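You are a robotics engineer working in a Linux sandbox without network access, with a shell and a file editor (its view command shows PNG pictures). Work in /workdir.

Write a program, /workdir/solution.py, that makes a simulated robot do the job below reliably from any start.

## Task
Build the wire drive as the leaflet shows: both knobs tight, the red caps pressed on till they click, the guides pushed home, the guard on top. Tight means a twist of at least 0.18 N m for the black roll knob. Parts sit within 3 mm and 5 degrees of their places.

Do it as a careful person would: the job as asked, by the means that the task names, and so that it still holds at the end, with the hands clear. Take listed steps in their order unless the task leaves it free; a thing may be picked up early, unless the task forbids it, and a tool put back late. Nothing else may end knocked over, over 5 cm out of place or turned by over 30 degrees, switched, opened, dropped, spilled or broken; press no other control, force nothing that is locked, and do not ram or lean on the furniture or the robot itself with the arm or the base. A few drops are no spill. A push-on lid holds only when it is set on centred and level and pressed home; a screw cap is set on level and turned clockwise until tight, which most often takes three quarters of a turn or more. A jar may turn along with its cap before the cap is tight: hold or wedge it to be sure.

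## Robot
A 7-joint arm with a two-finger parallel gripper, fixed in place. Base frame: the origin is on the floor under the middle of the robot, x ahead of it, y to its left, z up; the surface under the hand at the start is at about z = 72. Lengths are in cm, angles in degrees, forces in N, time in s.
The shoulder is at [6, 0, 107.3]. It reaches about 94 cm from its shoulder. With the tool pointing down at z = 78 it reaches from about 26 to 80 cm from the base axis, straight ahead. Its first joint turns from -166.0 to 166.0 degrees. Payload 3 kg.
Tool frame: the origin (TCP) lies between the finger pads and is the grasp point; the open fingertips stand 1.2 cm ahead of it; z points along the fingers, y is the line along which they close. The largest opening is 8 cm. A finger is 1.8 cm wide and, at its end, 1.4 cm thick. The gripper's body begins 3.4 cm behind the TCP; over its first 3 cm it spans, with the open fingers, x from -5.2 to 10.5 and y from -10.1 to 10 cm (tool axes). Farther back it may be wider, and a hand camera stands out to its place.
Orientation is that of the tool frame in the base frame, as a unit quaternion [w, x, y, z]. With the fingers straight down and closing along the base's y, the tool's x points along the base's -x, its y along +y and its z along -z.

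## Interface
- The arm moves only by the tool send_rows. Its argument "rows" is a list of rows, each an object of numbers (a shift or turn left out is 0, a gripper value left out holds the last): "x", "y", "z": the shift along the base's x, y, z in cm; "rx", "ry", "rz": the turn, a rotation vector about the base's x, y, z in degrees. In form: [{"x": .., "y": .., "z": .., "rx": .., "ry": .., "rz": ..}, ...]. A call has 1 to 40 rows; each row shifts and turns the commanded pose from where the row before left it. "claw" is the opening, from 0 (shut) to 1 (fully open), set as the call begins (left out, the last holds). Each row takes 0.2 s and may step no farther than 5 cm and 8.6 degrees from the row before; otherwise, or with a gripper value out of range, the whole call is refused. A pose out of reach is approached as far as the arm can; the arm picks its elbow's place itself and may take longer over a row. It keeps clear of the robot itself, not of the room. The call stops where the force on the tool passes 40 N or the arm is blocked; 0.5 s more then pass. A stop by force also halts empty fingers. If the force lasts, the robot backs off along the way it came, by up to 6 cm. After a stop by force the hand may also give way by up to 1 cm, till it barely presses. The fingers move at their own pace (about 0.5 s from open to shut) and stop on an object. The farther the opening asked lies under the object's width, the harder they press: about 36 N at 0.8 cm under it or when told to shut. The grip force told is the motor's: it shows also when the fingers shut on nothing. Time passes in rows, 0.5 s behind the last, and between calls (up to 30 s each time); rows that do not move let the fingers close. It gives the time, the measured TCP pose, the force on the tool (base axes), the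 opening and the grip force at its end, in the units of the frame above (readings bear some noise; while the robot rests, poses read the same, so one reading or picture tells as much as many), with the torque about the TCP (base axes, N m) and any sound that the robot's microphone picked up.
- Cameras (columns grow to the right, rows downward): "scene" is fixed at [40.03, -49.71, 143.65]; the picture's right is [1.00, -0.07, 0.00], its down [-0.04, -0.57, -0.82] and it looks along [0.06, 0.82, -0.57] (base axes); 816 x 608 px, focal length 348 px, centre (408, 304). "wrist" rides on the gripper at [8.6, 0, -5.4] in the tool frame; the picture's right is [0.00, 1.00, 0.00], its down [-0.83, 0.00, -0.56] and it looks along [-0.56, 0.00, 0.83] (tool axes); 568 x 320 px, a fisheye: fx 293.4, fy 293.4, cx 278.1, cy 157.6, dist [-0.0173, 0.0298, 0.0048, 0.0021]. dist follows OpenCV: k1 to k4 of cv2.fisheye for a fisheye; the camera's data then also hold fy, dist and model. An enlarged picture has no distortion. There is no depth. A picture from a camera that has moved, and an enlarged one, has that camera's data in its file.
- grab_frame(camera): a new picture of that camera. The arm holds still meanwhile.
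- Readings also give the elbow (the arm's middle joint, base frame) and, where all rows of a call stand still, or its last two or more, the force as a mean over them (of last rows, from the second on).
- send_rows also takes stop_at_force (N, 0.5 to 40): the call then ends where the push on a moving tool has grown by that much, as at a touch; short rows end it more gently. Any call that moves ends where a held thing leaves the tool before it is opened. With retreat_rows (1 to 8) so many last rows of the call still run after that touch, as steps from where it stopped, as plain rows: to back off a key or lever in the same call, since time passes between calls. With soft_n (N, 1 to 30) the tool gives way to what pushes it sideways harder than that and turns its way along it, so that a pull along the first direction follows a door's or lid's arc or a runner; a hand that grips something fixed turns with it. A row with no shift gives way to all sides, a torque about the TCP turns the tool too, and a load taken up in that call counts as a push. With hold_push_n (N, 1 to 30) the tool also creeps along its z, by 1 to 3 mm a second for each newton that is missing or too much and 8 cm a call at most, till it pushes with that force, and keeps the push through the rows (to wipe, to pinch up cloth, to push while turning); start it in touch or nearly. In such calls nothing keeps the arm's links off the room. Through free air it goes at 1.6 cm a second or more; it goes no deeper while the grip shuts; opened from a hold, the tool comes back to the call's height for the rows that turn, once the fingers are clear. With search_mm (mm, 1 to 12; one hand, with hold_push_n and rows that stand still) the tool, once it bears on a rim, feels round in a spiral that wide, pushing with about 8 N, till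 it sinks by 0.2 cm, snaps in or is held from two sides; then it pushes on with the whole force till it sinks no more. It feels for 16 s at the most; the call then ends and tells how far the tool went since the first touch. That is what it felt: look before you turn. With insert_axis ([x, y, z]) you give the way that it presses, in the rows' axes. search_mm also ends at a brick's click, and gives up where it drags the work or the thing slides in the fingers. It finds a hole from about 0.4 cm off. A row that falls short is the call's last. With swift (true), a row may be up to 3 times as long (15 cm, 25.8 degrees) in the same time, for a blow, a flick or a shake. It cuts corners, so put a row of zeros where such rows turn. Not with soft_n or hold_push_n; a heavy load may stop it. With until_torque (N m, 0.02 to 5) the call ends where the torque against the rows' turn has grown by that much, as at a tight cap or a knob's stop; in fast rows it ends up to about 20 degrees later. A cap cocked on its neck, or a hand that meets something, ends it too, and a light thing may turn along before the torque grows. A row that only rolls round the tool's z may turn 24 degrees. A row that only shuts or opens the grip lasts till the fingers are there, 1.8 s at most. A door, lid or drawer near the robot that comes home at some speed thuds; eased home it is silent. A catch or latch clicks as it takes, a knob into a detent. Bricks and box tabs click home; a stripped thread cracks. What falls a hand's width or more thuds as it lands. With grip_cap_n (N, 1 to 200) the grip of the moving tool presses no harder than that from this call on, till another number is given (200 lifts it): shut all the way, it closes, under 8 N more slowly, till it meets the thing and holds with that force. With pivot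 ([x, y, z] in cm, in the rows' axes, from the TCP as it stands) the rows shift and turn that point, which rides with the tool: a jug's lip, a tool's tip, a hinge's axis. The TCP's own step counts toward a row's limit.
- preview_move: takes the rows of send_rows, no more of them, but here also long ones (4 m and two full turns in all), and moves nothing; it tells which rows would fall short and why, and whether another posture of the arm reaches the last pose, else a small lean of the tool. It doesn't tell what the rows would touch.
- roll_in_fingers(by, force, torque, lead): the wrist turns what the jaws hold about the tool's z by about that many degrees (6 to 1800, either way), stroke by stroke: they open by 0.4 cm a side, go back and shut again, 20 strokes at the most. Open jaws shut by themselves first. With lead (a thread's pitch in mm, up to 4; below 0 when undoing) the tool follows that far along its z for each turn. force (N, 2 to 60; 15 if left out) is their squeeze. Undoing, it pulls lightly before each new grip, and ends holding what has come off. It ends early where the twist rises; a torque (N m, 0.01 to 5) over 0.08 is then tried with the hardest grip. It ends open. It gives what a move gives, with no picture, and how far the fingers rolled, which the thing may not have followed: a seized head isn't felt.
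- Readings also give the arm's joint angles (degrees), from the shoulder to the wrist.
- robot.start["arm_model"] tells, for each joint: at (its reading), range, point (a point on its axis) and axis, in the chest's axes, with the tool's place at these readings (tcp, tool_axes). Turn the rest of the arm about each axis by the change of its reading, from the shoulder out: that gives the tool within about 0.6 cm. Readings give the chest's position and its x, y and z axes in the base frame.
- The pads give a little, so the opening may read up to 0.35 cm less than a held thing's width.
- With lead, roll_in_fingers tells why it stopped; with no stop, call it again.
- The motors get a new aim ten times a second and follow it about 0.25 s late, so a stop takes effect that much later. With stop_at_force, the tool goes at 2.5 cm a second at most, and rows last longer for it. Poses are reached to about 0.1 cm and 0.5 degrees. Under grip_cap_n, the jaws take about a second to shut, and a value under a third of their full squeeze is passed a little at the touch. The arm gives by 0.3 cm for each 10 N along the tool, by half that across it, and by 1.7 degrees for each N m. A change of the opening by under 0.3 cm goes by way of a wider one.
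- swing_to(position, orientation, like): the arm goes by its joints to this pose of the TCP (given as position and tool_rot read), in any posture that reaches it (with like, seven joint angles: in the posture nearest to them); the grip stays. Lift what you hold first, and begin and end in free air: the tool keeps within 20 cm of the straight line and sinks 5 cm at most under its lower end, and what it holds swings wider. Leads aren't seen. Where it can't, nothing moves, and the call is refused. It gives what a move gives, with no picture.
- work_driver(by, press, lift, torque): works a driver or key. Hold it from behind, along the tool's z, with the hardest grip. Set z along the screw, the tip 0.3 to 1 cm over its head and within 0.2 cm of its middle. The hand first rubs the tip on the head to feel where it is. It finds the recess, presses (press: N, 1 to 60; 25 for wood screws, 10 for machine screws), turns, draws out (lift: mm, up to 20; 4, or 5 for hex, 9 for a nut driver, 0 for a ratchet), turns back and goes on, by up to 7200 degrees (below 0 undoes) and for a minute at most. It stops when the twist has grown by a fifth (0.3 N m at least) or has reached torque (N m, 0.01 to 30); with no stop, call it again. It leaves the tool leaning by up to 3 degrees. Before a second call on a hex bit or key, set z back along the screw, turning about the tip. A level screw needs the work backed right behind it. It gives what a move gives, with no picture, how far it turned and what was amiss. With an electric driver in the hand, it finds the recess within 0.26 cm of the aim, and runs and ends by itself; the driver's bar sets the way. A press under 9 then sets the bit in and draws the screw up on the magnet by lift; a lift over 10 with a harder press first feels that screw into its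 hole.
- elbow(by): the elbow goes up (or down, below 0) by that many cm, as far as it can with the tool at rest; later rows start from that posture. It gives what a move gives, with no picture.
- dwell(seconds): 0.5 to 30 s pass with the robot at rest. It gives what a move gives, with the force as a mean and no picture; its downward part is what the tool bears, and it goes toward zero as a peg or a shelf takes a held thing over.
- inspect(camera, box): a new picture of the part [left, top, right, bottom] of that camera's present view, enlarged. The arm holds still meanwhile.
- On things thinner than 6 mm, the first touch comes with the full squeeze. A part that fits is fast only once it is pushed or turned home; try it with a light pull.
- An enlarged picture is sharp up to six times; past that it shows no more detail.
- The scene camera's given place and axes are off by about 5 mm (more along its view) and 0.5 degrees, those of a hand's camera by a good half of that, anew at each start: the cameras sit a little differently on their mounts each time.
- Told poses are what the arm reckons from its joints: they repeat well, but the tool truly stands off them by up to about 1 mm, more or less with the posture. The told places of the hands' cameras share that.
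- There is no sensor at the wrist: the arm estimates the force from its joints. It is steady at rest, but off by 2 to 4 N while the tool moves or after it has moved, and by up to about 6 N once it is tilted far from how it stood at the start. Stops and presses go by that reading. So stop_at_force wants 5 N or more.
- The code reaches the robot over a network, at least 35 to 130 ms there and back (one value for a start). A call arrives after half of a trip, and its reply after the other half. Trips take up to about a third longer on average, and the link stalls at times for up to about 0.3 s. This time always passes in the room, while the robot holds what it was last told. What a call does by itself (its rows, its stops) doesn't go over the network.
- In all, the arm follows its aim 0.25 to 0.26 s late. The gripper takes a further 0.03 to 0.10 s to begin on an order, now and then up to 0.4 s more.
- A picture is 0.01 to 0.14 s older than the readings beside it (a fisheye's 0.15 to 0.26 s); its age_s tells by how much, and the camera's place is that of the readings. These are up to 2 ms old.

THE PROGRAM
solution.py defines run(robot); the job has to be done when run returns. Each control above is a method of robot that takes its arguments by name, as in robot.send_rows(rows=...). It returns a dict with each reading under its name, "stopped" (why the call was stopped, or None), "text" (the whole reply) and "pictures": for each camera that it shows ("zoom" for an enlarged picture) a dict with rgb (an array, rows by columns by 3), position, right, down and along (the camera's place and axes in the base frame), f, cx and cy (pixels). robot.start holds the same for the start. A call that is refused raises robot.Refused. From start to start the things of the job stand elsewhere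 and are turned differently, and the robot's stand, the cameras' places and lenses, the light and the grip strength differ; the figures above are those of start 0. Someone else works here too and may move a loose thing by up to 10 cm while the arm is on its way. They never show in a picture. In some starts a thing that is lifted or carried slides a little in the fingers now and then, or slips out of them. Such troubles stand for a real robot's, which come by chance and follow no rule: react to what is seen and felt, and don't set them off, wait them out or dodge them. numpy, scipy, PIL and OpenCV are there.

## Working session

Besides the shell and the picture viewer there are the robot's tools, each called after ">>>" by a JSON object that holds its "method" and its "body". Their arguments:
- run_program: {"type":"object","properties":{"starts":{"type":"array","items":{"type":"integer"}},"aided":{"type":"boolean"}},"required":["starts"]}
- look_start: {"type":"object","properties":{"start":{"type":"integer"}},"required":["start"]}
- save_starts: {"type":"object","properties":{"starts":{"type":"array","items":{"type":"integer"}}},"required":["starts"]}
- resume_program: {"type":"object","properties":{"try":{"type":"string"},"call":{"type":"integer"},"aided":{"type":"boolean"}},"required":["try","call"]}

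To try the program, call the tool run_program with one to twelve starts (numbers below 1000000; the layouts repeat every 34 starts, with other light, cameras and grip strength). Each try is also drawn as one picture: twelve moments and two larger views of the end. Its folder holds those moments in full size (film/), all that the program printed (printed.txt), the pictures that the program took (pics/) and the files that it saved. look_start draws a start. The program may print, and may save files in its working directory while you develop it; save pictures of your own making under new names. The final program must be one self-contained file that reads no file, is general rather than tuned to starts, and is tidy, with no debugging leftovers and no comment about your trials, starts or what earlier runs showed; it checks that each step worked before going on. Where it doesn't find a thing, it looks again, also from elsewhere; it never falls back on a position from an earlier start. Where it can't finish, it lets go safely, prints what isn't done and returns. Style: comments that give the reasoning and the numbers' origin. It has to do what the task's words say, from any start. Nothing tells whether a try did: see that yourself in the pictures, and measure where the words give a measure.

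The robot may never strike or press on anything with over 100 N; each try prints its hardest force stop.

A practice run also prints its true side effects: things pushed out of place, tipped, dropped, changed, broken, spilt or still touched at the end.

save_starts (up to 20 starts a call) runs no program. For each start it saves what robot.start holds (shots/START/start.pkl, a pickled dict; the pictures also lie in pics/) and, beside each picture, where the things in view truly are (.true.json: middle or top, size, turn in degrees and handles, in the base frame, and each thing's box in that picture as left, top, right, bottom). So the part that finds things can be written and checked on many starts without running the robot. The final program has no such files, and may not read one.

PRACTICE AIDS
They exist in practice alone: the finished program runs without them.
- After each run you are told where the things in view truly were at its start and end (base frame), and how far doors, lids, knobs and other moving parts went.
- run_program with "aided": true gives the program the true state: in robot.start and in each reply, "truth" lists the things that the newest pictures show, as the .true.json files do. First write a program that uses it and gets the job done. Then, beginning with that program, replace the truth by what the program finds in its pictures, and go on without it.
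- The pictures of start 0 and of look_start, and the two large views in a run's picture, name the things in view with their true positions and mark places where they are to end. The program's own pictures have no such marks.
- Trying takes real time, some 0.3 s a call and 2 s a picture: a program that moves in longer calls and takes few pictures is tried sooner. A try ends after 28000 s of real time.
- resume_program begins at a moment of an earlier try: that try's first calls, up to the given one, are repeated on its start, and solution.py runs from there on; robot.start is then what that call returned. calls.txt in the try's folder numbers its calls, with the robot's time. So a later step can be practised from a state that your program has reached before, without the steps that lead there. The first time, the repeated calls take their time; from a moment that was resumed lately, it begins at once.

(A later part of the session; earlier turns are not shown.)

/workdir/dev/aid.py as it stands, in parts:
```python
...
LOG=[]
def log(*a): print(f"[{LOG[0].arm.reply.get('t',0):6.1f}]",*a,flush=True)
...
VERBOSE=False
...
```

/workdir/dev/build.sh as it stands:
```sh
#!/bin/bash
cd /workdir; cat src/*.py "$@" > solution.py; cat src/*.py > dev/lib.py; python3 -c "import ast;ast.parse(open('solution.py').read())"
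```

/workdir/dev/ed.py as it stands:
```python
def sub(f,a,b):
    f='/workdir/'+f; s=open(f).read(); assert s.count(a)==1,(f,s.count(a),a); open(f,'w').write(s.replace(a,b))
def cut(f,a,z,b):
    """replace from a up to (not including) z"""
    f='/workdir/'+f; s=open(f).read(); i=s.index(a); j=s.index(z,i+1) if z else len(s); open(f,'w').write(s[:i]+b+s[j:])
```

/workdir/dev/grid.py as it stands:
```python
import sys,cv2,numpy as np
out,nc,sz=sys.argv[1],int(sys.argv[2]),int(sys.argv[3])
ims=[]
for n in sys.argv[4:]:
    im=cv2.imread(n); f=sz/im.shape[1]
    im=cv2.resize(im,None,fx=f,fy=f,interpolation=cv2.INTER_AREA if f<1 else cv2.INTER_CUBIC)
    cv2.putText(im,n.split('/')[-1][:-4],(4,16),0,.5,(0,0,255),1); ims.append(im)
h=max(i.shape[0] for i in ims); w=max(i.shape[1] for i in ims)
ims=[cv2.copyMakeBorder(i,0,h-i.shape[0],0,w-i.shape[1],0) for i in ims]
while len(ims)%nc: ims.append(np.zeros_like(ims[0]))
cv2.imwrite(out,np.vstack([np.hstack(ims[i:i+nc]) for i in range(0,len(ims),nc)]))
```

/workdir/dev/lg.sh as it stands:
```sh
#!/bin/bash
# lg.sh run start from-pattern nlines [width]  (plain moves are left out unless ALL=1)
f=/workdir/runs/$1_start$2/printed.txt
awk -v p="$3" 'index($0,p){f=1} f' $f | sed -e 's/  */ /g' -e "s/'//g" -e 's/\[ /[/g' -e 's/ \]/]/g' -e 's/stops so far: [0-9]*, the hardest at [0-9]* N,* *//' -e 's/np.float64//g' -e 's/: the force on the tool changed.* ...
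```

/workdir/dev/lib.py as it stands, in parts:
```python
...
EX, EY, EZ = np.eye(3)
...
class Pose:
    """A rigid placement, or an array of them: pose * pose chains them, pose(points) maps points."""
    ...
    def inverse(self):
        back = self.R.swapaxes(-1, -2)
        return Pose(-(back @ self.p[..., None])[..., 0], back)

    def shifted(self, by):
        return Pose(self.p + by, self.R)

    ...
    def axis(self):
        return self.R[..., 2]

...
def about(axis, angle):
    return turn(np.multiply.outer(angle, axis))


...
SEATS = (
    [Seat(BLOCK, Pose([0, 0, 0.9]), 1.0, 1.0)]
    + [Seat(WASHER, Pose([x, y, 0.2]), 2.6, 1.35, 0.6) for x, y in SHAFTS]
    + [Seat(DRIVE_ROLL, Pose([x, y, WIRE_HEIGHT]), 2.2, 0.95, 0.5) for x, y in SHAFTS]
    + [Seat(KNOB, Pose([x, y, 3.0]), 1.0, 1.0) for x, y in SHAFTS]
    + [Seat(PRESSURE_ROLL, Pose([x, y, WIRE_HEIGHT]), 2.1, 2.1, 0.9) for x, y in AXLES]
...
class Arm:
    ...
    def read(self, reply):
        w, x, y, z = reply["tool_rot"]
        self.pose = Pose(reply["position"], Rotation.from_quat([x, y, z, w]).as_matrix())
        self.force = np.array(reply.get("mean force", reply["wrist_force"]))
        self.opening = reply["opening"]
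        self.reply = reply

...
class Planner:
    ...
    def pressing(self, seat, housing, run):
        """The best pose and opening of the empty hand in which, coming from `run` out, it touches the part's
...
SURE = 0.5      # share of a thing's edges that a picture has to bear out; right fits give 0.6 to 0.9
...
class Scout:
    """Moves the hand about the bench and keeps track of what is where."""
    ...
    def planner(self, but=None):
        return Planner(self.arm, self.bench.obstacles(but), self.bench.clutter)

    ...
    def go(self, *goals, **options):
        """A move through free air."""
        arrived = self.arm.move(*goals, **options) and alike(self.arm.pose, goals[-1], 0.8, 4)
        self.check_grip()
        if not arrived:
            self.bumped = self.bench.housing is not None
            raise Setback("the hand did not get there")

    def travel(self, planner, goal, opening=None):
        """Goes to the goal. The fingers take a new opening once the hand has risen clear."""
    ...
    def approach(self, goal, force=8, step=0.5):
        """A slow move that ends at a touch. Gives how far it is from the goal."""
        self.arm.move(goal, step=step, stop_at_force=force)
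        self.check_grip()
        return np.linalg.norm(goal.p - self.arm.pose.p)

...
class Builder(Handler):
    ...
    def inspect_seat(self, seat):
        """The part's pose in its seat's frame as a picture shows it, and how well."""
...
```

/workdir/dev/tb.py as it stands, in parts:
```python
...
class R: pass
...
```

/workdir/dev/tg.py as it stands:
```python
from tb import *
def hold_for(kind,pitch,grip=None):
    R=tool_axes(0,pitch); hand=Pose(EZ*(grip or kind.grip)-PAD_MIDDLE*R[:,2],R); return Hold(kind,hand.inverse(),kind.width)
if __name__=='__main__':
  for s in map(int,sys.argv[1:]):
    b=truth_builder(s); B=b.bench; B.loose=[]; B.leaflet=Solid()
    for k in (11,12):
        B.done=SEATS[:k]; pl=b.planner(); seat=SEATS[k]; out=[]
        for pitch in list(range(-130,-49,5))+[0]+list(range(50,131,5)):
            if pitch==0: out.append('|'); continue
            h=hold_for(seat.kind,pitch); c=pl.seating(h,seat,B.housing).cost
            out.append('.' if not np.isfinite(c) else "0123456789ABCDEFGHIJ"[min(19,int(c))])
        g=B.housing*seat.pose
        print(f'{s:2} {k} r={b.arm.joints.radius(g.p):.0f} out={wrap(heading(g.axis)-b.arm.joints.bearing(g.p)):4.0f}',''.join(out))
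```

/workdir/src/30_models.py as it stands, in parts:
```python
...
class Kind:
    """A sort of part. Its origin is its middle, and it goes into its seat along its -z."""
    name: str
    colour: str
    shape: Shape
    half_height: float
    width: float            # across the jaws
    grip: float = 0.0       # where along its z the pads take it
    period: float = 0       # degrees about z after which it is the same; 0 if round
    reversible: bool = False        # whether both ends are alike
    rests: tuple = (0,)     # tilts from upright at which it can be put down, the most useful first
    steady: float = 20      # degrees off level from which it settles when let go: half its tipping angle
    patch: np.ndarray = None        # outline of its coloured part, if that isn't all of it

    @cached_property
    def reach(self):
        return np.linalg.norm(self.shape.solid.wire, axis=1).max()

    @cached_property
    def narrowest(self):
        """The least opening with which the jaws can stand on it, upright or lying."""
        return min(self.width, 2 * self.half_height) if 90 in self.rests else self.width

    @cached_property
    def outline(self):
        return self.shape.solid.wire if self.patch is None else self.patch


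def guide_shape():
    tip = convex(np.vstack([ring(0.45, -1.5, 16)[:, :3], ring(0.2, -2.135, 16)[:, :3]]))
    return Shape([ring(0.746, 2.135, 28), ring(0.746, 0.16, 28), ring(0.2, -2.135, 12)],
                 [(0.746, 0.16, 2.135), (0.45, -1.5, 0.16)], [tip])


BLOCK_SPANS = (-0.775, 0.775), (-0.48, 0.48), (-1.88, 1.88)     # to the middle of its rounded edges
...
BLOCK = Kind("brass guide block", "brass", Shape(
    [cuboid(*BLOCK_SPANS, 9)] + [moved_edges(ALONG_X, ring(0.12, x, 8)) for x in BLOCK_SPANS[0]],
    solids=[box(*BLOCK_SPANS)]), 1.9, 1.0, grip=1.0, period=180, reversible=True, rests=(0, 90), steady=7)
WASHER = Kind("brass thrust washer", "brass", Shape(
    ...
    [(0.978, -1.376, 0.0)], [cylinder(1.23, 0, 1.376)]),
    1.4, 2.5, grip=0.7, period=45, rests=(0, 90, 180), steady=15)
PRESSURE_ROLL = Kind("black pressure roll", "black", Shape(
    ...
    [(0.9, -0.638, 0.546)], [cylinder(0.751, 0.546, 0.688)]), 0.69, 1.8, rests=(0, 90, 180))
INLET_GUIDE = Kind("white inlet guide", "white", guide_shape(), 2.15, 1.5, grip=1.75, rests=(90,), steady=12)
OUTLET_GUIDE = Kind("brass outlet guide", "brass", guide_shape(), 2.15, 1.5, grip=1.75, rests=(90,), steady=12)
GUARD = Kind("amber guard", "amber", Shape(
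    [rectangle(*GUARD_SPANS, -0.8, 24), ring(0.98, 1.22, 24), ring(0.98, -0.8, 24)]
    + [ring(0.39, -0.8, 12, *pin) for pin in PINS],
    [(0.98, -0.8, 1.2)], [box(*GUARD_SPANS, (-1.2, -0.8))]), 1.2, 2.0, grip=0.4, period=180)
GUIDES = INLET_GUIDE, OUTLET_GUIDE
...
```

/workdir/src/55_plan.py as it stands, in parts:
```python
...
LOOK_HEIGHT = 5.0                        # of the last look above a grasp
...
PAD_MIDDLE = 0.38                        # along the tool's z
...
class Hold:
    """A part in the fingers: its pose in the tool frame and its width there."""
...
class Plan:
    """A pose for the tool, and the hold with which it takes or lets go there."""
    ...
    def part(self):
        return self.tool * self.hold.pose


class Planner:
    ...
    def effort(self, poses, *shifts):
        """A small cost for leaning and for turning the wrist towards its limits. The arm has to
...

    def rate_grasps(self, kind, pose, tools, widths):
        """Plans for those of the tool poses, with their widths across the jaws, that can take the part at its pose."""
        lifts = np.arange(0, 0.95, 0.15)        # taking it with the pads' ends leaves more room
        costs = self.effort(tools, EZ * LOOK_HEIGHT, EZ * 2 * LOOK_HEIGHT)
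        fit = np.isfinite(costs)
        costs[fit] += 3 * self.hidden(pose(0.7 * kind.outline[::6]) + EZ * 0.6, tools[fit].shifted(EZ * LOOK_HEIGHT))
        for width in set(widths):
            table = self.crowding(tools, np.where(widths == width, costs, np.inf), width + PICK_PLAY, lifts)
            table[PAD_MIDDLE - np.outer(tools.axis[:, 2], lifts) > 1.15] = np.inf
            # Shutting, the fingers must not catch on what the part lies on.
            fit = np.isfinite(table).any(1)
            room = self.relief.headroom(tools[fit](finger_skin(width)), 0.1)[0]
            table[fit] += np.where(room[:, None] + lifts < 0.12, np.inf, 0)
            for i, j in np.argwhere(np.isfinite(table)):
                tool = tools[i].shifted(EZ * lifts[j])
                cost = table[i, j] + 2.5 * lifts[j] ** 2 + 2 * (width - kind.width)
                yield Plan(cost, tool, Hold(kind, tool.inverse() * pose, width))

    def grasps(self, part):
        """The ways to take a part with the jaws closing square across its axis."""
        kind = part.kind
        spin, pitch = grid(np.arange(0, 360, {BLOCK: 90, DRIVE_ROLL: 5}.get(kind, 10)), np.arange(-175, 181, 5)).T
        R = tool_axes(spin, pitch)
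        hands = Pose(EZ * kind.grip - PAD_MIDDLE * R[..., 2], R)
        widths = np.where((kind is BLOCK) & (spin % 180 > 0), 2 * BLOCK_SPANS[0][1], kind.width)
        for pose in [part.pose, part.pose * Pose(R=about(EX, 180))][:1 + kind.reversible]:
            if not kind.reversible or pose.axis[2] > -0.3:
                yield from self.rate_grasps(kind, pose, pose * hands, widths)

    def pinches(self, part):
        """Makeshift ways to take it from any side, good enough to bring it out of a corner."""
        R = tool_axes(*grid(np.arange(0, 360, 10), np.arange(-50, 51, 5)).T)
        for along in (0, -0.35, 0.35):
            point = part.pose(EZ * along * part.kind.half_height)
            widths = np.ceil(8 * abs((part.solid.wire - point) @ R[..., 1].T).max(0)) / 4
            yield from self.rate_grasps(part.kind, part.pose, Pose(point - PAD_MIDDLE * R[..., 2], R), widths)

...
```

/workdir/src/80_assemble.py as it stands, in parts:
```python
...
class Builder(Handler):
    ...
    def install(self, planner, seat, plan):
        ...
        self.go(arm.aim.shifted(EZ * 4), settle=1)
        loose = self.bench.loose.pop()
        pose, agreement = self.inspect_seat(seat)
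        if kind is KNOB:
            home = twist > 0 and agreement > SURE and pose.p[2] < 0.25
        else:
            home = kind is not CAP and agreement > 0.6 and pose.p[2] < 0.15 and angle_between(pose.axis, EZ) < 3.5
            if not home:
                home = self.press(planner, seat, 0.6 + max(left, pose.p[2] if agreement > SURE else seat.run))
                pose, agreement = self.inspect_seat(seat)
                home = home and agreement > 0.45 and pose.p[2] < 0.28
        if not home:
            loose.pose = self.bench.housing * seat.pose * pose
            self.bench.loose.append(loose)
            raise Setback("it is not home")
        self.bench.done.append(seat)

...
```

```bash
cd /workdir; cat > /tmp/e.py <<'E'
from ed import *
sub('src/30_models.py','''    grip: float = 0.0       # where along its z the pads take it
''','''    grips: tuple = (0.0,)   # where along its z the pads may take it, the best first
''')
s=open('/workdir/src/30_models.py').read()
s=s.replace('grip=1.0,','grips=(1.0,),').replace('grip=0.7,','grips=(0.7,),').replace('grip=0.4,','grips=(0.4,),')
s=s.replace('''INLET_GUIDE = Kind("white inlet guide", "white", guide_shape(), 2.15, 1.5, grip=1.75, rests=(90,), steady=12)
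OUTLET_GUIDE = Kind("brass outlet guide", "brass", guide_shape(), 2.15, 1.5, grip=1.75, rests=(90,), steady=12)
''','''INLET_GUIDE, OUTLET_GUIDE = (Kind(name, colour, guide_shape(), 2.14, 1.5, grips=(1.75, 2.35), rests=(90,), steady=12)
                             for name, colour in (("white inlet guide", "white"), ("brass outlet guide", "brass")))
''')
open('/workdir/src/30_models.py','w').write(s)
sub('src/55_plan.py','''    def rate_grasps(self, kind, pose, tools, widths):''','''    def rate_grasps(self, kind, pose, tools, widths, cost=0.0):''')
sub('src/55_plan.py','''        costs = self.effort(tools, EZ * LOOK_HEIGHT, EZ * 2 * LOOK_HEIGHT)
        fit = np.isfinite(costs)
''','''        costs = cost + self.effort(tools, EZ * LOOK_HEIGHT, EZ * 2 * LOOK_HEIGHT)
        fit = np.isfinite(costs)
''')
sub('src/55_plan.py','''                cost = table[i, j] + 2.5 * lifts[j] ** 2 + 2 * (width - kind.width)
                yield Plan(cost, tool, Hold(kind, tool.inverse() * pose, width))
''','''                poor_grip = 2.5 * lifts[j] ** 2 + 2 * (width - kind.width)
                yield Plan(table[i, j] + poor_grip, tool, Hold(kind, tool.inverse() * pose, width))
''')
cut('src/55_plan.py','        hands = Pose(EZ * kind.grip','    def pinches','''        widths = np.where((kind is BLOCK) & (spin % 180 > 0), 2 * BLOCK_SPANS[0][1], kind.width)
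        for pose in [part.pose, part.pose * Pose(R=about(EX, 180))][:1 + kind.reversible]:
            for rank, grip in enumerate(kind.grips):
                if not kind.reversible or pose.axis[2] > -0.3:
                    hands = Pose(EZ * grip - PAD_MIDDLE * R[..., 2], R)
                    yield from self.rate_grasps(kind, pose, pose * hands, widths, 0.6 * rank)

''')
sub('src/80_assemble.py','0.6 + max(left, pose.p[2] if agreement > SURE else seat.run)','0.6 + max(left, pose.p[2] if agreement > SURE else 0.9)')
E
PYTHONPATH=/workdir/dev python3 /tmp/e.py; sed -i 's/grip or kind.grip/grip or kind.grips[0]/' dev/tg.py; ls runs/021_start77/ck_1[12]*; grep -n "=== 12" runs/021_start77/printed.txt | head -3; dev/lg.sh 021 77 "=== 12" 30 170; awk '$2>1040 && $2<1075' runs/021_start77/calls.txt | head -30
```

```text
runs/021_start77/ck_11_756.pkl
runs/021_start77/ck_11_768h.pkl
runs/021_start77/ck_11_772.pkl
runs/021_start77/ck_11_832.pkl
runs/021_start77/ck_11_854h.pkl
runs/021_start77/ck_11_862.pkl
runs/021_start77/ck_11_872h.pkl
runs/021_start77/ck_11_876.pkl
runs/021_start77/ck_11_935.pkl
runs/021_start77/ck_11_958h.pkl
runs/021_start77/ck_12_1012.pkl
runs/021_start77/ck_12_1022h.pkl
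runs/021_start77/ck_12_1033.pkl
runs/021_start77/ck_12_1044h.pkl
runs/021_start77/ck_12_1054.pkl
runs/021_start77/ck_12_1065h.pkl
runs/021_start77/ck_12_1075.pkl
runs/021_start77/ck_12_1086h.pkl
runs/021_start77/ck_12_1096.pkl
runs/021_start77/ck_12_1107h.pkl
runs/021_start77/ck_12_1118.pkl
runs/021_start77/ck_12_1128h.pkl
runs/021_start77/ck_12_1138.pkl
runs/021_start77/ck_12_1149h.pkl
runs/021_start77/ck_12_1160.pkl
runs/021_start77/ck_12_1170h.pkl
runs/021_start77/ck_12_1181.pkl
runs/021_start77/ck_12_1192h.pkl
runs/021_start77/ck_12_1202.pkl
runs/021_start77/ck_12_1213h.pkl
runs/021_start77/ck_12_1224.pkl
runs/021_start77/ck_12_1234h.pkl
runs/021_start77/ck_12_1245.pkl
runs/021_start77/ck_12_1255h.pkl
runs/021_start77/ck_12_1266.pkl
runs/021_start77/ck_12_1276h.pkl
runs/021_start77/ck_12_985.pkl
runs/021_start77/ck_12_997h.pkl
399:[ 984.6] === 12 brass outlet guide 
406:[1011.8] === 12 brass outlet guide 
413:[1032.9] === 12 brass outlet guide 
[984.6] === 12 brass outlet guide 
[987.7] found #134 0.9s [(braguide, 0.69, [80.72, 14.18, 73.94], 90)]
[987.7] plan 31.6 [82.022 13.005 74.922] yaw -42 lean 0 [1.75 -0. 0.98] askew 90 1.2s
[991.0] found #135 0.1s [(braguide, 0.67, [80.81, 14.23, 73.85], 93)]
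[997.0] hold #136 a=0.80 open 1.38 [1.779 0.005 0.837] axis [-1. -0.004 -0.014] spin -179.9
[997.0] grip 28.2
[1011.8] put down [45.847 42.667 73.928]
[1011.8] === 12 brass outlet guide 
[1013.9] found #137 0.1s [(braguide, 0.71, [45.89, 42.61, 73.94], 90)]
[1013.9] plan 30.72 [45.883 44.356 74.622] yaw -270 lean 0 [1.75 0. 0.68] askew 90 0.6s
[1016.4] found #138 0.1s [(braguide, 0.67, [45.93, 42.72, 73.94], 90)]
[1022.4] hold #139 a=0.74 open 1.38 [1.778 0.016 0.75] axis [-0.999 -0.008 0.033] spin 0.2
[1022.4] grip 27.8
[1032.9] put down [45.847 42.667 73.928]
[1032.9] === 12 brass outlet guide 
[1035.0] found #140 0.1s [(braguide, 0.74, [45.74, 42.62, 73.94], 90)]
[1035.0] plan 30.72 [45.739 44.367 74.622] yaw -270 lean 0 [1.75 0. 0.68] askew 90 0.6s
[1037.5] found #141 0.1s [(braguide, 0.67, [45.78, 42.66, 73.94], 90)]
[1043.5] hold #142 a=0.77 open 1.38 [1.762 0. 0.708] axis [-1. -0.001 0.027] spin 0.0
[1043.5] grip 28.0
[1054.2] put down [45.847 42.667 73.928]
[1054.2] === 12 brass outlet guide 
[1056.3] found #143 0.1s [(braguide, 0.72, [45.89, 42.66, 73.94], 90)]
[1056.3] plan 30.72 [45.89 44.414 74.622] yaw -270 lean 0 [1.75 0. 0.68] askew 90 0.6s
[1058.8] found #144 0.1s [(braguide, 0.66, [45.92, 42.74, 73.94], 90)]
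[1064.8] hold #145 a=0.78 open 1.38 [1.728 -0.002 0.731] axis [-1. 0.003 0.026] spin -0.1
[1064.8] grip 28.3
[1075.3] put down [45.847 42.667 73.928]
[1075.3] === 12 brass outlet guide 
[1077.4] found #146 0.1s [(braguide, 0.73, [45.93, 42.59, 73.94], 90)]
878 1040.6 s send_rows
879 1041.5 s send_rows
880 1042.5 s send_rows
881 1043.5 s send_rows
882 1043.5 s inspect
883 1048.3 s send_rows
884 1049.1 s send_rows
885 1050.8 s send_rows
886 1052.1 s send_rows
887 1053.1 s send_rows
888 1054.2 s send_rows
889 1056.3 s send_rows
890 1056.4 s inspect
891 1058.8 s send_rows
892 1058.9 s inspect
893 1059.7 s send_rows
894 1061.9 s send_rows
895 1062.8 s send_rows
896 1063.8 s send_rows
897 1064.8 s send_rows
898 1064.8 s inspect
899 1069.6 s send_rows
900 1070.5 s send_rows
901 1072.1 s send_rows
902 1073.2 s send_rows
903 1074.2 s send_rows
```

```bash
cd /workdir; grep " 1011.8 s" runs/021_start77/calls.txt; cat > /tmp/x.py <<'E'

CK='/workdir/runs/021_start77/ck_12_1012.pkl'; Scout.bumped=False; VERBOSE=True
_load=load_ck
def load_ck(robot,f):
    b=_load(robot,f); LOG.append(b); arm=b.arm; seat=SEATS[9]
    b.bench.done.remove(seat); pl=b.planner(); plan,op=pl.pressing(seat,b.bench.housing,1.5)
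    b.travel(pl,plan.tool.shifted(EZ*5.5),4.8); b.inspect_seat(seat)
    b.travel(pl,plan.tool.shifted(EZ*5.5),0); b.approach(plan.tool.shifted(EZ*.5),step=1)
    for force in (13,19,26):
        b.approach(plan.tool.shifted(-EZ*.06*force),force,step=.1); log('  cap',force,(arm.pose.p-plan.tool.p)[2],arm.heard)
    b.go(plan.tool.shifted(EZ*5.5),claw=.6,settle=1); b.inspect_seat(seat); b.bench.done.insert(9,seat)
    return b
E
dev/build.sh dev/aid.py /tmp/x.py
```

```text
856 1011.8 s send_rows
```

>>> {"method": "resume_program", "body": {"try": "021_start77", "call": 856}}

```text
start 77: the program ran to its end; ended at 1374 s after 190 calls; force stops 0; side effects: none; picture: runs/022_start77/film.png
truly, at the start (base frame, cm): wire drive housing middle [66.9, 32.8, 78.1], turned 37.0 degrees; brass thrust washer middle [40.8, 43.8, 74.2], turned -45.0 degrees; blue drive roll middle [61.1, 66.1, 72.6], turned 84.0 degrees; black pressure roll middle [79.2, 3.2, 73.8], turned -47.0 degrees; brass thrust washer middle [46.7, 37.9, 74.2], turned -45.0 degrees; blue drive roll middle [52.8, 46.8, 73.8], turned -172.0 degrees; black pressure roll middle [67.1, 9.4, 72.6], turned 33.0 degrees; white inlet guide middle [55.4, 57.7, 73.9], turned 44.0 degrees; brass outlet guide middle [80.9, 14.2, 73.9], turned -132.0 degrees; brass guide block middle [49.2, 54.3, 75.1], turned 92.0 degrees; amber guard middle [88.4, 22.2, 75.2], turned -42.0 degrees; black roll knob middle [65.1, 58.6, 73.4], turned 79.0 degrees; red axle cap middle [62.1, 13.7, 72.7], turned 100.0 degrees; black roll knob middle [46.1, 31.2, 73.4], turned 164.0 degrees; red axle cap middle [61.2, 18.2, 72.7], turned 4.0 degrees; short square tube offcut middle [-17.0, 41.0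, 106.1], turned -135.0 degrees
truly, at the end (base frame, cm): wire drive housing middle [66.2, 32.3, 78.1], turned 35.0 degrees; blue drive roll middle [71.8, 30.2, 79.2], turned -146.0 degrees; black pressure roll middle [69.5, 33.5, 79.2], turned 147.0 degrees; blue drive roll middle [66.2, 26.4, 79.2], turned -146.0 degrees; black pressure roll middle [63.9, 29.7, 79.2], turned -77.0 degrees; white inlet guide middle [61.8, 25.8, 79.2], turned 130.0 degrees; brass outlet guide middle [73.9, 34.1, 79.2], turned -60.0 degrees; brass guide block middle [67.9, 30.0, 79.1], turned 35.0 degrees; amber guard middle [88.4, 22.2, 75.2], turned -42.0 degrees; black roll knob middle [66.2, 26.3, 81.2], turned 175.0 degrees; red axle cap middle [69.5, 33.5, 80.5], turned 114.0 degrees; black roll knob middle [71.8, 30.2, 81.2], turned -159.0 degrees; red axle cap middle [63.9, 29.7, 80.7], turned -11.0 degrees; guard board middle [83.7, 17.0, 73.1], turned -42.0 degrees; blue work t-shirt middle [100.7, 2.9, 76.8], its own corners (two of the hem, then the upper outer ends) [[93.5, 9.0, 72.8], [102.8, 3.5, 72.6], [85.9, -0.5, 73.6], [100.1, 12.0, 72.5]], the middle of its top edge [106.3, -7.2, 72.9], 12% lying open; grey laundry tray middle [99.7, 0.7, 75.0], turned -135.0 degrees
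                                                                                                                                                                                                                                                                                                                                                                                                                                                                                                                                                                                                                                                                                                                                                                                                                                                                                                                                                                                                                                                                                                                                                                                                                                                                                                                                                                                                                                                                                                                                                                                                                                                                                                                                                                                                                                                                                                                                                                                                                                                                                                                                                                                                                                                                                                                                                                                                                                                     
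END 12 done; [(12, 'it is not home'), (12, 'it was not found'), (12, 'it was not found'), (12, 'it was not found'), (12, 'it was not found')]
```

```bash
cd /workdir; sed -e 's/  */ /g' -e 's/ M \[[^]]*\]//' -e 's/send_rows //' -e "s/'stop_at_force'/saf/" -e 's/\[ /[/g' -e "s/'stops so far[^']*'//" -e 's/: the force on the tool changed.*//' runs/022_start77/printed.txt | cut -c1-150 | head -110
```

```text
[1013.9] n=7 {'claw': 0.6} -> [64.73 30.28 87.81] err [0.039 0.017 0.007] F [1.9 0.2 0. ] op 4.77 | None
[1013.9] housing #0 True a=0.68 [68.769 30.552 78.112] [-0.2 0.1 35.3]
[1013.9] seated #0 a=0.83 [-0.003 0.005 0.186] [-0.8 0.4 0. ]
[1015.6] n=2 {'claw': 0.0} -> [64.7 30.33 87.79] err [0.009 0.067 -0.013] F [1.9 -0.1 0. ] op 0.0 | None
[1018.2] n=5 {saf: 8} -> [64.72 30.26 82.77] err [0.029 -0.003 -0.033] F [1.5 0.2 0. ] op 0.0 | None
[1021.0] n=13 {saf: 13} -> [64.74 30.25 82.46] err [0.049 -0.013 0.937] F [1.2 -0.2 1.3] op 0.0 | ['stopped in row 11
[1021.0] cap 13 0.1574396566449252 
[1023.8] n=13 {saf: 19} -> [64.75 30.25 82.46] err [0.059 -0.013 1.297] F [1.5 -0.4 1.1] op 0.0 | ['stopped in row 11
[1023.8] cap 19 0.1574396566449252 
[1027.4] n=18 {saf: 26} -> [64.73 30.27 82.45] err [0.039 0.007 1.707] F [0.9 -0.9 3.9] op 0.0 | ['stopped in row 15
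[1027.4] cap 26 0.1474396566449343 
[1028.5] n=3 {'claw': 0.6} -> [64.69 30.31 87.81] err [-0.001 0.047 0.007] F [1.7 0.5 -1.2] op 4.83 | None
[1028.5] housing #1 True a=0.69 [68.69 30.613 78.112] [-0.2 0.1 35.3]
[1028.5] seated #1 a=0.83 [-0.004 0.003 0.183] [-0.7 0.3 0. ]
[1028.5] === 12 brass outlet guide 
[1030.9] n=7 {'claw': 1.0} -> [44.54 40.9 84. ] err [-0.071 0.029 0.041] F [2.1 -0.8 0.1] op 8.0 | None
[1030.9] found #2 0.1s [('braguide', 0.79, [45.85, 42.69, 73.94], 90)]
[1030.9] plan 8.74 [45.843 44.41 74.919] yaw -270 lean 5 [1.795 0. 0.825] askew 95 1.5s
[1034.3] n=7 {'claw': np.float64(0.3)} -> [45.83 44.42 80. ] err [-0.013 0.01 0.081] F [2.1 0.6 0.5] op 2.43 | None
[1035.2] n=1 {} -> [45.81 44.35 78.76] err [-0.057 -0.012 0.051] F [2.2 0.2 -0.2] op 2.43 | None
[1037.5] n=8 {saf: 8} -> [45.85 44.38 74.89] err [-0.017 0.018 -0.019] F [2. 0.7 0.6] op 2.43 | None
[1038.5] n=1 {'claw': 0.0} -> [45.84 44.38 74.87] err [-0.023 0.014 -0.036] F [2. 0.7 0.6] op 1.34 | None
[1039.5] n=2 {} -> [45.85 44.38 76.9 ] err [-0.009 0.011 0.002] F [2.4 0.9 0.4] op 1.34 | None
[1040.4] n=2 {} -> [45.85 44.41 79.9 ] err [0.007 0. -0.019] F [1.7 0.2 0. ] op 1.34 | None
[1040.4] hold #4 a=0.79 open 1.34 [1.741 -0.005 0.849] axis [-0.994 0.003 0.109] spin -0.0
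[1040.4] grip 27.9
[1042.5] n=2 {} -> [45.87 44.3 80.12] err [0.028 -0.01 0.059] F [1.4 0.5 -0.3] op 1.34 | None
[1043.3] n=1 {} -> [45.87 44.33 76.63] err [0.028 0.02 0.069] F [1.9 1.2 -0.1] op 1.34 | None
[1045.1] n=6 {saf: 8} -> [45.84 44.32 75.03] err [-0.002 0.01 -0.031] F [1.7 0.5 0.4] op 1.34 | None
[1046.3] n=1 {'claw': 0.23125} -> [45.84 44.32 75.08] err [-0.002 0.008 0.026] F [1.8 0.4 0.7] op 1.86 | None
[1047.3] n=1 {'claw': 0.4125} -> [45.84 44.32 75.08] err [-0.001 0.007 0.02 ] F [1.9 0.4 0.6] op 3.26 | None
[1048.6] n=3 {} -> [45.85 44.34 80.08] err [0.008 0.03 0.019] F [1.5 0.1 0.1] op 3.26 | None
[1048.6] put down [45.847 42.667 73.924]
[1048.6] === 12 brass outlet guide 
[1050.7] n=7 {'claw': 1.0} -> [44.62 40.89 84.02] err [0.009 0.019 0.065] F [3.1 -1. -0.3] op 7.97 | None
[1050.7] found #5 0.1s [('braguide', 0.8, [45.87, 42.63, 73.94], 90)]
[1050.7] plan 8.74 [45.842 44.352 74.919] yaw -269 lean 5 [1.795 0. 0.825] askew 95 1.4s
[1054.0] n=7 {'claw': np.float64(0.3)} -> [45.84 44.38 79.95] err [-0.002 0.028 0.031] F [1.2 -0.4 0.5] op 2.4 | None
[1054.9] n=1 {} -> [45.72 44.42 78.75] err [-0.096 0.069 0.04 ] F [1.2 0.3 1.2] op 2.4 | None
[1057.0] n=8 {saf: 8} -> [45.7 44.38 74.89] err [-0.116 0.029 -0.02 ] F [2.2 0.2 0.7] op 2.4 | None
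[1058.0] n=1 {'claw': 0.0} -> [45.75 44.39 74.9 ] err [-0.043 0.033 -0.006] F [2. 0.3 0.7] op 1.34 | None
[1058.9] n=2 {} -> [45.75 44.36 76.88] err [-0.034 -0.003 -0.025] F [2.6 0.6 -0.1] op 1.34 | None
[1059.9] n=2 {} -> [45.87 44.38 79.94] err [0.028 0.028 0.021] F [2.1 0.3 0.4] op 1.34 | None
[1059.9] hold #7 a=0.78 open 1.34 [1.774 -0.005 0.879] axis [-0.994 0.003 0.107] spin -0.0
[1059.9] grip 27.8
[1062.3] n=2 {} -> [45.87 44.36 80.06] err [0.027 0.021 -0.03 ] F [1.9 0.3 0.9] op 1.34 | None
[1063.1] n=1 {} -> [45.8 44.35 76.66] err [-0.043 0.011 0.07 ] F [1.6 0.3 0.8] op 1.34 | None
[1064.8] n=6 {saf: 8} -> [45.81 44.27 75.09] err [-0.033 -0.069 -0. ] F [2.6 -0.3 1.8] op 1.34 | None
[1065.8] n=1 {'claw': 0.23125} -> [45.81 44.27 75.1 ] err [-0.026 -0.056 0.01 ] F [2.6 -0.6 2. ] op 1.86 | None
[1066.8] n=1 {'claw': 0.4125} -> [45.81 44.27 75.1 ] err [-0.021 -0.044 0.008] F [2.6 -0.8 2. ] op 3.26 | None
[1067.9] n=3 {} -> [45.82 44.39 80.1 ] err [-0.023 0.051 0.01 ] F [1.4 -0.4 -0.8] op 3.26 | None
[1067.9] put down [45.847 42.667 73.924]
[1067.9] === 12 brass outlet guide 
[1070.1] n=7 {'claw': 1.0} -> [44.63 40.92 83.99] err [0.019 0.049 0.035] F [3.7 0.4 0.1] op 8.0 | None
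[1070.1] found #8 0.1s [('braguide', 0.79, [45.79, 42.62, 73.94], 90)]
[1070.1] plan 8.74 [45.758 44.333 74.918] yaw -269 lean 5 [1.795 0. 0.825] askew 95 1.9s
[1073.8] n=7 {'claw': np.float64(0.3)} -> [45.82 44.33 79.94] err [0.062 -0.003 0.022] F [1.4 -0.1 -0.2] op 2.43 | None
[1074.7] n=1 {} -> [45.8 44.39 78.73] err [-0.057 0.057 0.018] F [1.3 0.2 -0.4] op 2.43 | None
[1076.9] n=8 {saf: 8} -> [45.84 44.39 74.91] err [-0.017 0.057 -0.002] F [0.7 -0.6 -0.9] op 2.43 | None
[1077.9] n=1 {'claw': 0.0} -> [45.84 44.39 74.9 ] err [-0.014 0.045 -0.012] F [0.7 -0.6 -0.8] op 1.34 | None
[1078.8] n=2 {} -> [45.9 44.34 76.86] err [0.049 -0.014 -0.049] F [1.8 0.1 0.2] op 1.34 | None
[1079.8] n=2 {} -> [45.74 44.34 79.89] err [-0.018 0.007 -0.028] F [2.1 0.2 -1.7] op 1.34 | None
[1079.8] hold #10 a=0.72 open 1.34 [1.79 0.012 0.871] axis [-0.994 -0.004 0.107] spin 0.0
[1079.8] grip 27.9
[1082.2] n=2 {} -> [45.85 44.39 80.06] err [-0.01 0.033 -0.023] F [2.1 0.8 -0.5] op 1.34 | None
[1083.0] n=1 {} -> [45.9 44.46 76.62] err [0.04 0.103 0.037] F [2.4 0.6 1.2] op 1.34 | None
[1084.7] n=6 {saf: 8} -> [45.88 44.35 75.04] err [0.02 -0.007 -0.043] F [2.4 0.1 1.2] op 1.34 | None
[1086.0] n=1 {'claw': 0.23125} -> [45.89 44.34 75.04] err [0.026 -0.016 -0.034] F [2.4 0.1 1.4] op 1.86 | None
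[1087.0] n=1 {'claw': 0.4125} -> [45.89 44.34 75.04] err [0.021 -0.012 -0.027] F [2.4 0. 1.4] op 3.26 | None
[1088.1] n=3 {} -> [45.87 44.36 80.12] err [0.01 0.003 0.037] F [2.3 1.5 0.7] op 3.26 | None
[1088.1] put down [45.847 42.667 73.924]
[1088.1] === 12 brass outlet guide 
[1090.2] n=7 {'claw': 1.0} -> [44.63 40.91 83.92] err [0.019 0.039 -0.035] F [2.2 1.1 -0.5] op 8.0 | None
[1090.2] found #11 0.1s [('braguide', 0.79, [45.8, 42.61, 73.94], 90)]
[1090.2] plan 8.74 [45.797 44.323 74.918] yaw -270 lean 5 [1.795 0. 0.825] askew 95 1.8s
[1093.9] n=7 {'claw': np.float64(0.3)} -> [45.82 44.32 79.91] err [0.023 -0.003 -0.008] F [2.2 -0.1 0.9] op 2.4 | None
[1094.9] n=1 {} -> [45.83 44.35 78.74] err [0.024 -0.002 0.03 ] F [2.2 -0.3 0.6] op 2.4 | None
[1097.0] n=8 {saf: 8} -> [45.82 44.33 74.83] err [0.014 -0.022 -0.08 ] F [2.2 0.5 0.5] op 2.4 | None
[1098.0] n=1 {'claw': 0.0} -> [45.82 44.32 74.84] err [0.011 -0.027 -0.054] F [2.2 0.6 0.8] op 1.34 | None
[1098.9] n=2 {} -> [45.81 44.32 76.83] err [-0.001 -0.022 -0.053] F [1.6 0.1 -0.9] op 1.34 | None
[1099.9] n=2 {} -> [45.8 44.35 79.91] err [0.003 0.027 -0.008] F [0.5 0.7 -0.1] op 1.34 | None
[1099.9] hold #13 a=0.76 open 1.34 [1.649 0.004 0.856] axis [-0.994 -0.002 0.108] spin 0.0
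[1099.9] grip 27.8
[1102.4] n=2 {} -> [45.85 44.21 80.02] err [-0.002 -0.008 -0.036] F [0.7 0.9 -0.3] op 1.34 | None
[1103.3] n=1 {} -> [45.85 44.24 76.54] err [-0.002 0.022 -0.016] F [1.3 0.3 -0.4] op 1.34 | None
[1104.9] n=5 {saf: 8} -> [45.85 44.21 75.03] err [-0.002 -0.008 -0.026] F [1.3 -0.2 0.1] op 1.34 | None
[1105.8] n=1 {'claw': 0.23125} -> [45.85 44.22 75.03] err [-0.002 0.004 -0.02 ] F [1.3 -0.2 0.1] op 1.86 | None
[1106.8] n=1 {'claw': 0.4125} -> [45.85 44.21 75.03] err [-0.001 -0.007 -0.016] F [1.3 -0.2 0.1] op 3.26 | None
[1108.0] n=3 {} -> [45.84 44.25 80.1 ] err [-0.012 0.032 0.044] F [0.8 1.3 0. ] op 3.26 | None
[1108.0] put down [45.847 42.667 73.924]
[1108.0] === 12 brass outlet guide 
[1110.0] n=7 {'claw': 1.0} -> [44.6 40.89 84.02] err [-0.011 0.019 0.065] F [0.9 2.2 0.3] op 8.0 | None
[1110.0] found #14 0.1s [('braguide', 0.82, [45.8, 42.56, 73.94], 90)]
[1110.0] plan 8.74 [45.81 44.279 74.919] yaw 90 lean 5 [1.795 0. 0.825] askew 95 1.5s
[1113.4] n=7 {'claw': np.float64(0.3)} -> [45.77 44.3 79.91] err [-0.04 0.021 -0.009] F [1.7 0.8 1.2] op 2.4 | None
[1114.3] n=1 {} -> [45.77 44.34 78.75] err [-0.029 0.053 0.041] F [2.3 0.8 0.3] op 2.4 | None
[1116.5] n=8 {saf: 8} -> [45.78 44.3 74.92] err [-0.019 0.013 0.011] F [2.6 1.3 -0.2] op 2.4 | None
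[1117.5] n=1 {'claw': 0.0} -> [45.78 44.29 74.88] err [-0.015 0. -0.032] F [2.7 1.2 -0.4] op 1.34 | None
[1118.4] n=2 {} -> [45.82 44.3 76.94] err [0.028 0.01 0.035] F [2.5 1.6 -1.8] op 1.34 | None
[1119.4] n=2 {} -> [45.77 44.23 79.95] err [-0.04 -0.049 0.031] F [2.7 2.1 -0.5] op 1.34 | None
[1119.4] hold #16 a=0.77 open 1.34 [1.736 0.002 0.884] axis [-0.994 -0.001 0.11 ] spin 0.0
[1119.4] grip 28.3
[1121.7] n=2 {} -> [45.84 44.3 80.09] err [-0.009 -0.001 -0.007] F [2.6 1.6 -0.7] op 1.34 | None
[1122.5] n=1 {} -> [45.88 44.36 76.61] err [0.031 0.059 0.013] F [2.8 0.4 0. ] op 1.34 | None
[1124.2] n=6 {saf: 8} -> [45.89 44.29 75.1 ] err [0.041 -0.011 0.003] F [2. 0.4 0.7] op 1.34 | None
[1125.2] n=1 {'claw': 0.23125} -> [45.88 44.29 75.08] err [0.023 -0.009 -0.018] F [1.9 0.4 1.1] op 1.86 | None
[1126.2] n=1 {'claw': 0.4125} -> [45.88 44.29 75.08] err [0.018 -0.007 -0.014] F [2. 0.4 1.1] op 3.26 | None
[1127.3] n=3 {} -> [45.77 44.3 80.02] err [-0.079 -0.001 -0.077] F [2.3 1.2 0.1] op 3.26 | None
[1127.3] put down [45.847 42.667 73.924]
[1127.3] === 12 brass outlet guide 
```

```bash
cd /workdir; sed -e 's/  */ /g' -e 's/ M \[[^]]*\]//' -e 's/send_rows //' -e "s/'stop_at_force'/saf/" -e 's/\[ /[/g' -e "s/'stops so far[^']*'//" -e 's/: the force on the tool changed.*//' runs/022_start77/printed.txt | cut -c1-150 | awk '/ seating /{f=1} f' | head -52; grep -n "hold #" runs/022_start77/printed.txt | head -12 | cut -c1-120; nproc; uptime
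```

```text
[1139.1] seating 7.75 yaw 0 drop 1.2
[1142.4] n=12 {} -> [78.12 37.33 85.22] err [-0.039 0.016 -0.001] F [1.5 0.8 -1.2] op 1.34 | None
[1142.4] hold #20 a=0.94 open 1.34 [1.788 0.001 0.962] axis [-0.994 -0.001 0.107] spin 0.0
[1142.4] housing #20 True a=0.82 [68.639 30.622 78.091] [-0.3 0.1 35.5]
[1143.5] n=1 {} -> [78.13 37.39 81.75] err [0.033 0.015 0.045] F [0.9 0. -1.1] op 1.34 | None
[1144.9] n=4 {} -> [78.11 37.39 80.19] err [0.013 0.015 -0.015] F [1.8 -0.7 0.2] op 1.34 | None
[1144.9] hold #21 a=0.74 open 1.34 [1.733 0.003 0.977] axis [-0.994 -0.002 0.107] spin 0.0
[1144.9] housing #21 True a=0.79 [68.658 30.702 78.091] [-0.3 0.1 35.3]
[1146.1] n=2 {saf: 10} -> [77.44 36.99 80.25] err [0.002 0.06 0.034] F [2.2 0. 0. ] op 1.34 | None
[1146.9] n=1 {} -> [77.53 36.96 80.27] err [0.067 0.054 0.086] F [2.1 -0.2 0.5] op 1.34 | None
[1147.7] n=1 {} -> [77.47 36.96 80.16] err [0.012 0.017 0.018] F [2. -0.6 -0.1] op 1.34 | None
[1148.4] n=1 {} -> [77.47 36.95 80.15] err [0.009 0.005 -0.047] F [2.1 -0.7 -0.2] op 1.34 | None
[1149.2] n=1 {} -> [77.47 36.95 80.22] err [0.01 -0.001 -0.022] F [2.2 -0.5 -0.2] op 1.34 | None
[1149.2] proud 1.93 F [2.2 -0.5 -0.2]
[1150.5] n=4 {saf: 8} -> [76.94 36.49 80.24] err [0.077 -0.036 0. ] F [2.1 0. -0.9] op 1.34 | None
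[1150.5] proud 1.24 F [2.1 0. -0.9]
[1150.5] entered brass outlet guide | -0.026 -0.074
[1151.5] n=1 {'claw': 0.23125} -> [76.94 36.49 80.24] err [0.062 -0.029 0. ] F [2.2 -0.3 -0.4] op 1.86 | None
[1152.5] n=2 {} -> [76.92 36.47 82.28] err [0.029 -0.043 0.04 ] F [1.8 -0.4 -0.4] op 1.86 | None
[1153.4] n=2 {} -> [76.88 36.48 86.29] err [-0.016 -0.024 0.042] F [1.4 0.8 1.1] op 1.86 | None
[1153.4] housing #22 True a=0.55 [68.711 30.677 78.091] [-0.3 0.1 35.3]
[1153.4] seated #22 a=0.42 [0.002 -0.026 0.628] [-1. -0.3 -0. ]
[1154.7] n=2 {'claw': 0.0} -> [78.57 37.65 84.69] err [0.012 -0.014 -0.06 ] F [1.7 -0.6 1.7] op 0.0 | None
[1157.2] n=5 {saf: 8} -> [78.54 37.67 79.73] err [-0.018 0.006 -0.02 ] F [1.5 1.1 0. ] op 0.0 | None
[1158.7] n=3 {saf: 13} -> [77.87 37.24 80.07] err [0.373 0.328 0.316] F [1.7 1.2 -0.1] op 0.0 | ['stopped in row 3
[1159.7] n=2 {saf: 19.5} -> [77.62 37.04 80.03] err [0.123 0.128 0.276] F [6.5 4.3 1.9] op 0.0 | None
[1160.4] n=1 {saf: 26} -> [77.6 37.05 79.92] err [0.103 0.138 0.166] F [5.3 3.2 2. ] op 0.0 | None
[1165.2] n=21 {saf: 26} -> [76.15 35.89 79.86] err [0.333 0.169 0.1 ] F [13.3 8.7 0.9] op 0.0 | None
[1166.6] n=4 {} -> [78.5 37.57 79.61] err [-0.058 -0.094 -0.14 ] F [2.4 0.8 0.5] op 0.0 | None
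[1167.5] n=2 {'claw': 0.6} -> [78.52 37.59 83.71] err [-0.038 -0.074 -0.04 ] F [1.7 -0.2 0.1] op 4.83 | None
[1167.5] pressed False 
[1167.5] shape DRIVE a=0.85 [67.807 30.053 78.093] [-0.3 0.1 34.7] 0.5 s
[1167.5] housing #23 True a=0.76 [67.811 30.051 78.093] [-0.3 0.1 34.8]
[1167.5] seated #23 a=0.75 [0.003 -0.038 -0.016] [-0.2 0.8 -0. ]
[1167.5] SETBACK it is not home
brass outlet guide: it is not home; trying again
[1167.5] === 12 brass outlet guide 
[1171.1] n=4 {saf: 20} -> [78.55 37.57 89.14] err [-0. -0.08 -0.06] F [2.5 -0.4 0.9] op 4.83 | None
[1172.8] n=5 {'claw': 1.0} -> [71.62 33.54 89.09] err [-0.042 -0.034 -0.009] F [2.4 0.3 0.3] op 8.0 | None
[1172.8] found #24 8.7s [('brawasher', 0.39, [79.74, 35.65, 72.87], 31), ('blaknob', 0.37, [72.77, 37.51, 79.43], 90), ('whiguide', 0.36, [80.84, 43.7
[1183.3] n=4 {'claw': 1.0} -> [64.96 32.77 99.02] err [0.001 0. -0.001] F [1.8 1.2 1.8] op 8.0 | None
[1183.3] found #25 25.8s [('whiguide', 0.58, [98.7, 30.28, 72.75], 90), ('redcap', 0.55, [114.94, 17.82, 72.9], 90), ('whiguide', 0.51, [80.04, 27.77,
[1212.4] n=12 {'claw': 1.0} -> [49.35 71.97 80.28] err [-0.063 -0.097 -0.078] F [0. -0.1 0.9] op 8.0 | None
[1212.4] found #26 0.4s []
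[1214.8] n=5 {} -> [49.41 72. 101.1 ] err [0.009 -0.048 -0.091] F [1.7 0.4 2.1] op 8.0 | None
[1217.5] n=11 {'claw': 1.0} -> [45.56 37.8 102.52] err [0.05 -0.033 0.001] F [1.8 1.5 -0.7] op 8.0 | None
[1219.3] n=5 {'claw': 1.0} -> [57.51 49.8 102.53] err [-0.021 -0.053 0.011] F [0.1 1.2 0.5] op 8.0 | None
[1221.5] n=7 {'claw': 1.0} -> [74.98 34.78 102.46] err [0.008 -0.031 -0.059] F [2. 0.7 -0.7] op 8.0 | None
[1223.4] n=6 {'claw': 1.0} -> [61.04 22.24 102.52] err [-0.026 -0.036 0.001] F [1.8 1.2 1.4] op 8.0 | None
[1225.7] n=7 {'claw': 1.0} -> [77.35 5.91 102.52] err [0.02 -0.103 0.001] F [1.6 1.6 1.6] op 8.0 | None
[1227.5] n=6 {'claw': 1.0} -> [80.36 8.29 102.7 ] err [0.043 -0.031 0. ] F [2.3 0.3 -0.3] op 8.0 | None
[1227.5] shape GUARD a=0.71 [88.148 21.901 75.121] [-0.5 0.1 -41.8] 3.8 s
25:[1040.4]   hold #4 a=0.79 open 1.34 [ 1.741 -0.005  0.849] axis [-0.994  0.003  0.109] spin -0.0
44:[1059.9]   hold #7 a=0.78 open 1.34 [ 1.774 -0.005  0.879] axis [-0.994  0.003  0.107] spin -0.0
63:[1079.8]   hold #10 a=0.72 open 1.34 [1.79  0.012 0.871] axis [-0.994 -0.004  0.107] spin 0.0
82:[1099.9]   hold #13 a=0.76 open 1.34 [1.649 0.004 0.856] axis [-0.994 -0.002  0.108] spin 0.0
101:[1119.4]   hold #16 a=0.77 open 1.34 [1.736 0.002 0.884] axis [-0.994 -0.001  0.11 ] spin 0.0
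120:[1139.1]   hold #19 a=0.76 open 1.34 [1.772 0.004 0.941] axis [-0.994 -0.001  0.112] spin 0.0
124:[1142.4]   hold #20 a=0.94 open 1.34 [1.788 0.001 0.962] axis [-0.994 -0.001  0.107] spin 0.0
128:[1144.9]   hold #21 a=0.74 open 1.34 [1.733 0.003 0.977] axis [-0.994 -0.002  0.107] spin 0.0
2
 17:17:52 up  9:49,  0 users,  load average: 0.17, 0.49, 0.35
```

```bash
cd /workdir; python3 dev/grid.py v/g.jpg 3 520 runs/022_start77/m021.jpg runs/022_start77/m022.jpg runs/022_start77/m023.jpg; ls -la --time-style=full-iso runs/022_start77 | awk '{print $7,$9}' | sort | sed -n '1,4p;$p'
```

```text
 
00:00:00.000000000 calls.txt
00:00:00.000000000 film.png
16:40:26.486480854 ..
17:17:20.198586684 .
```

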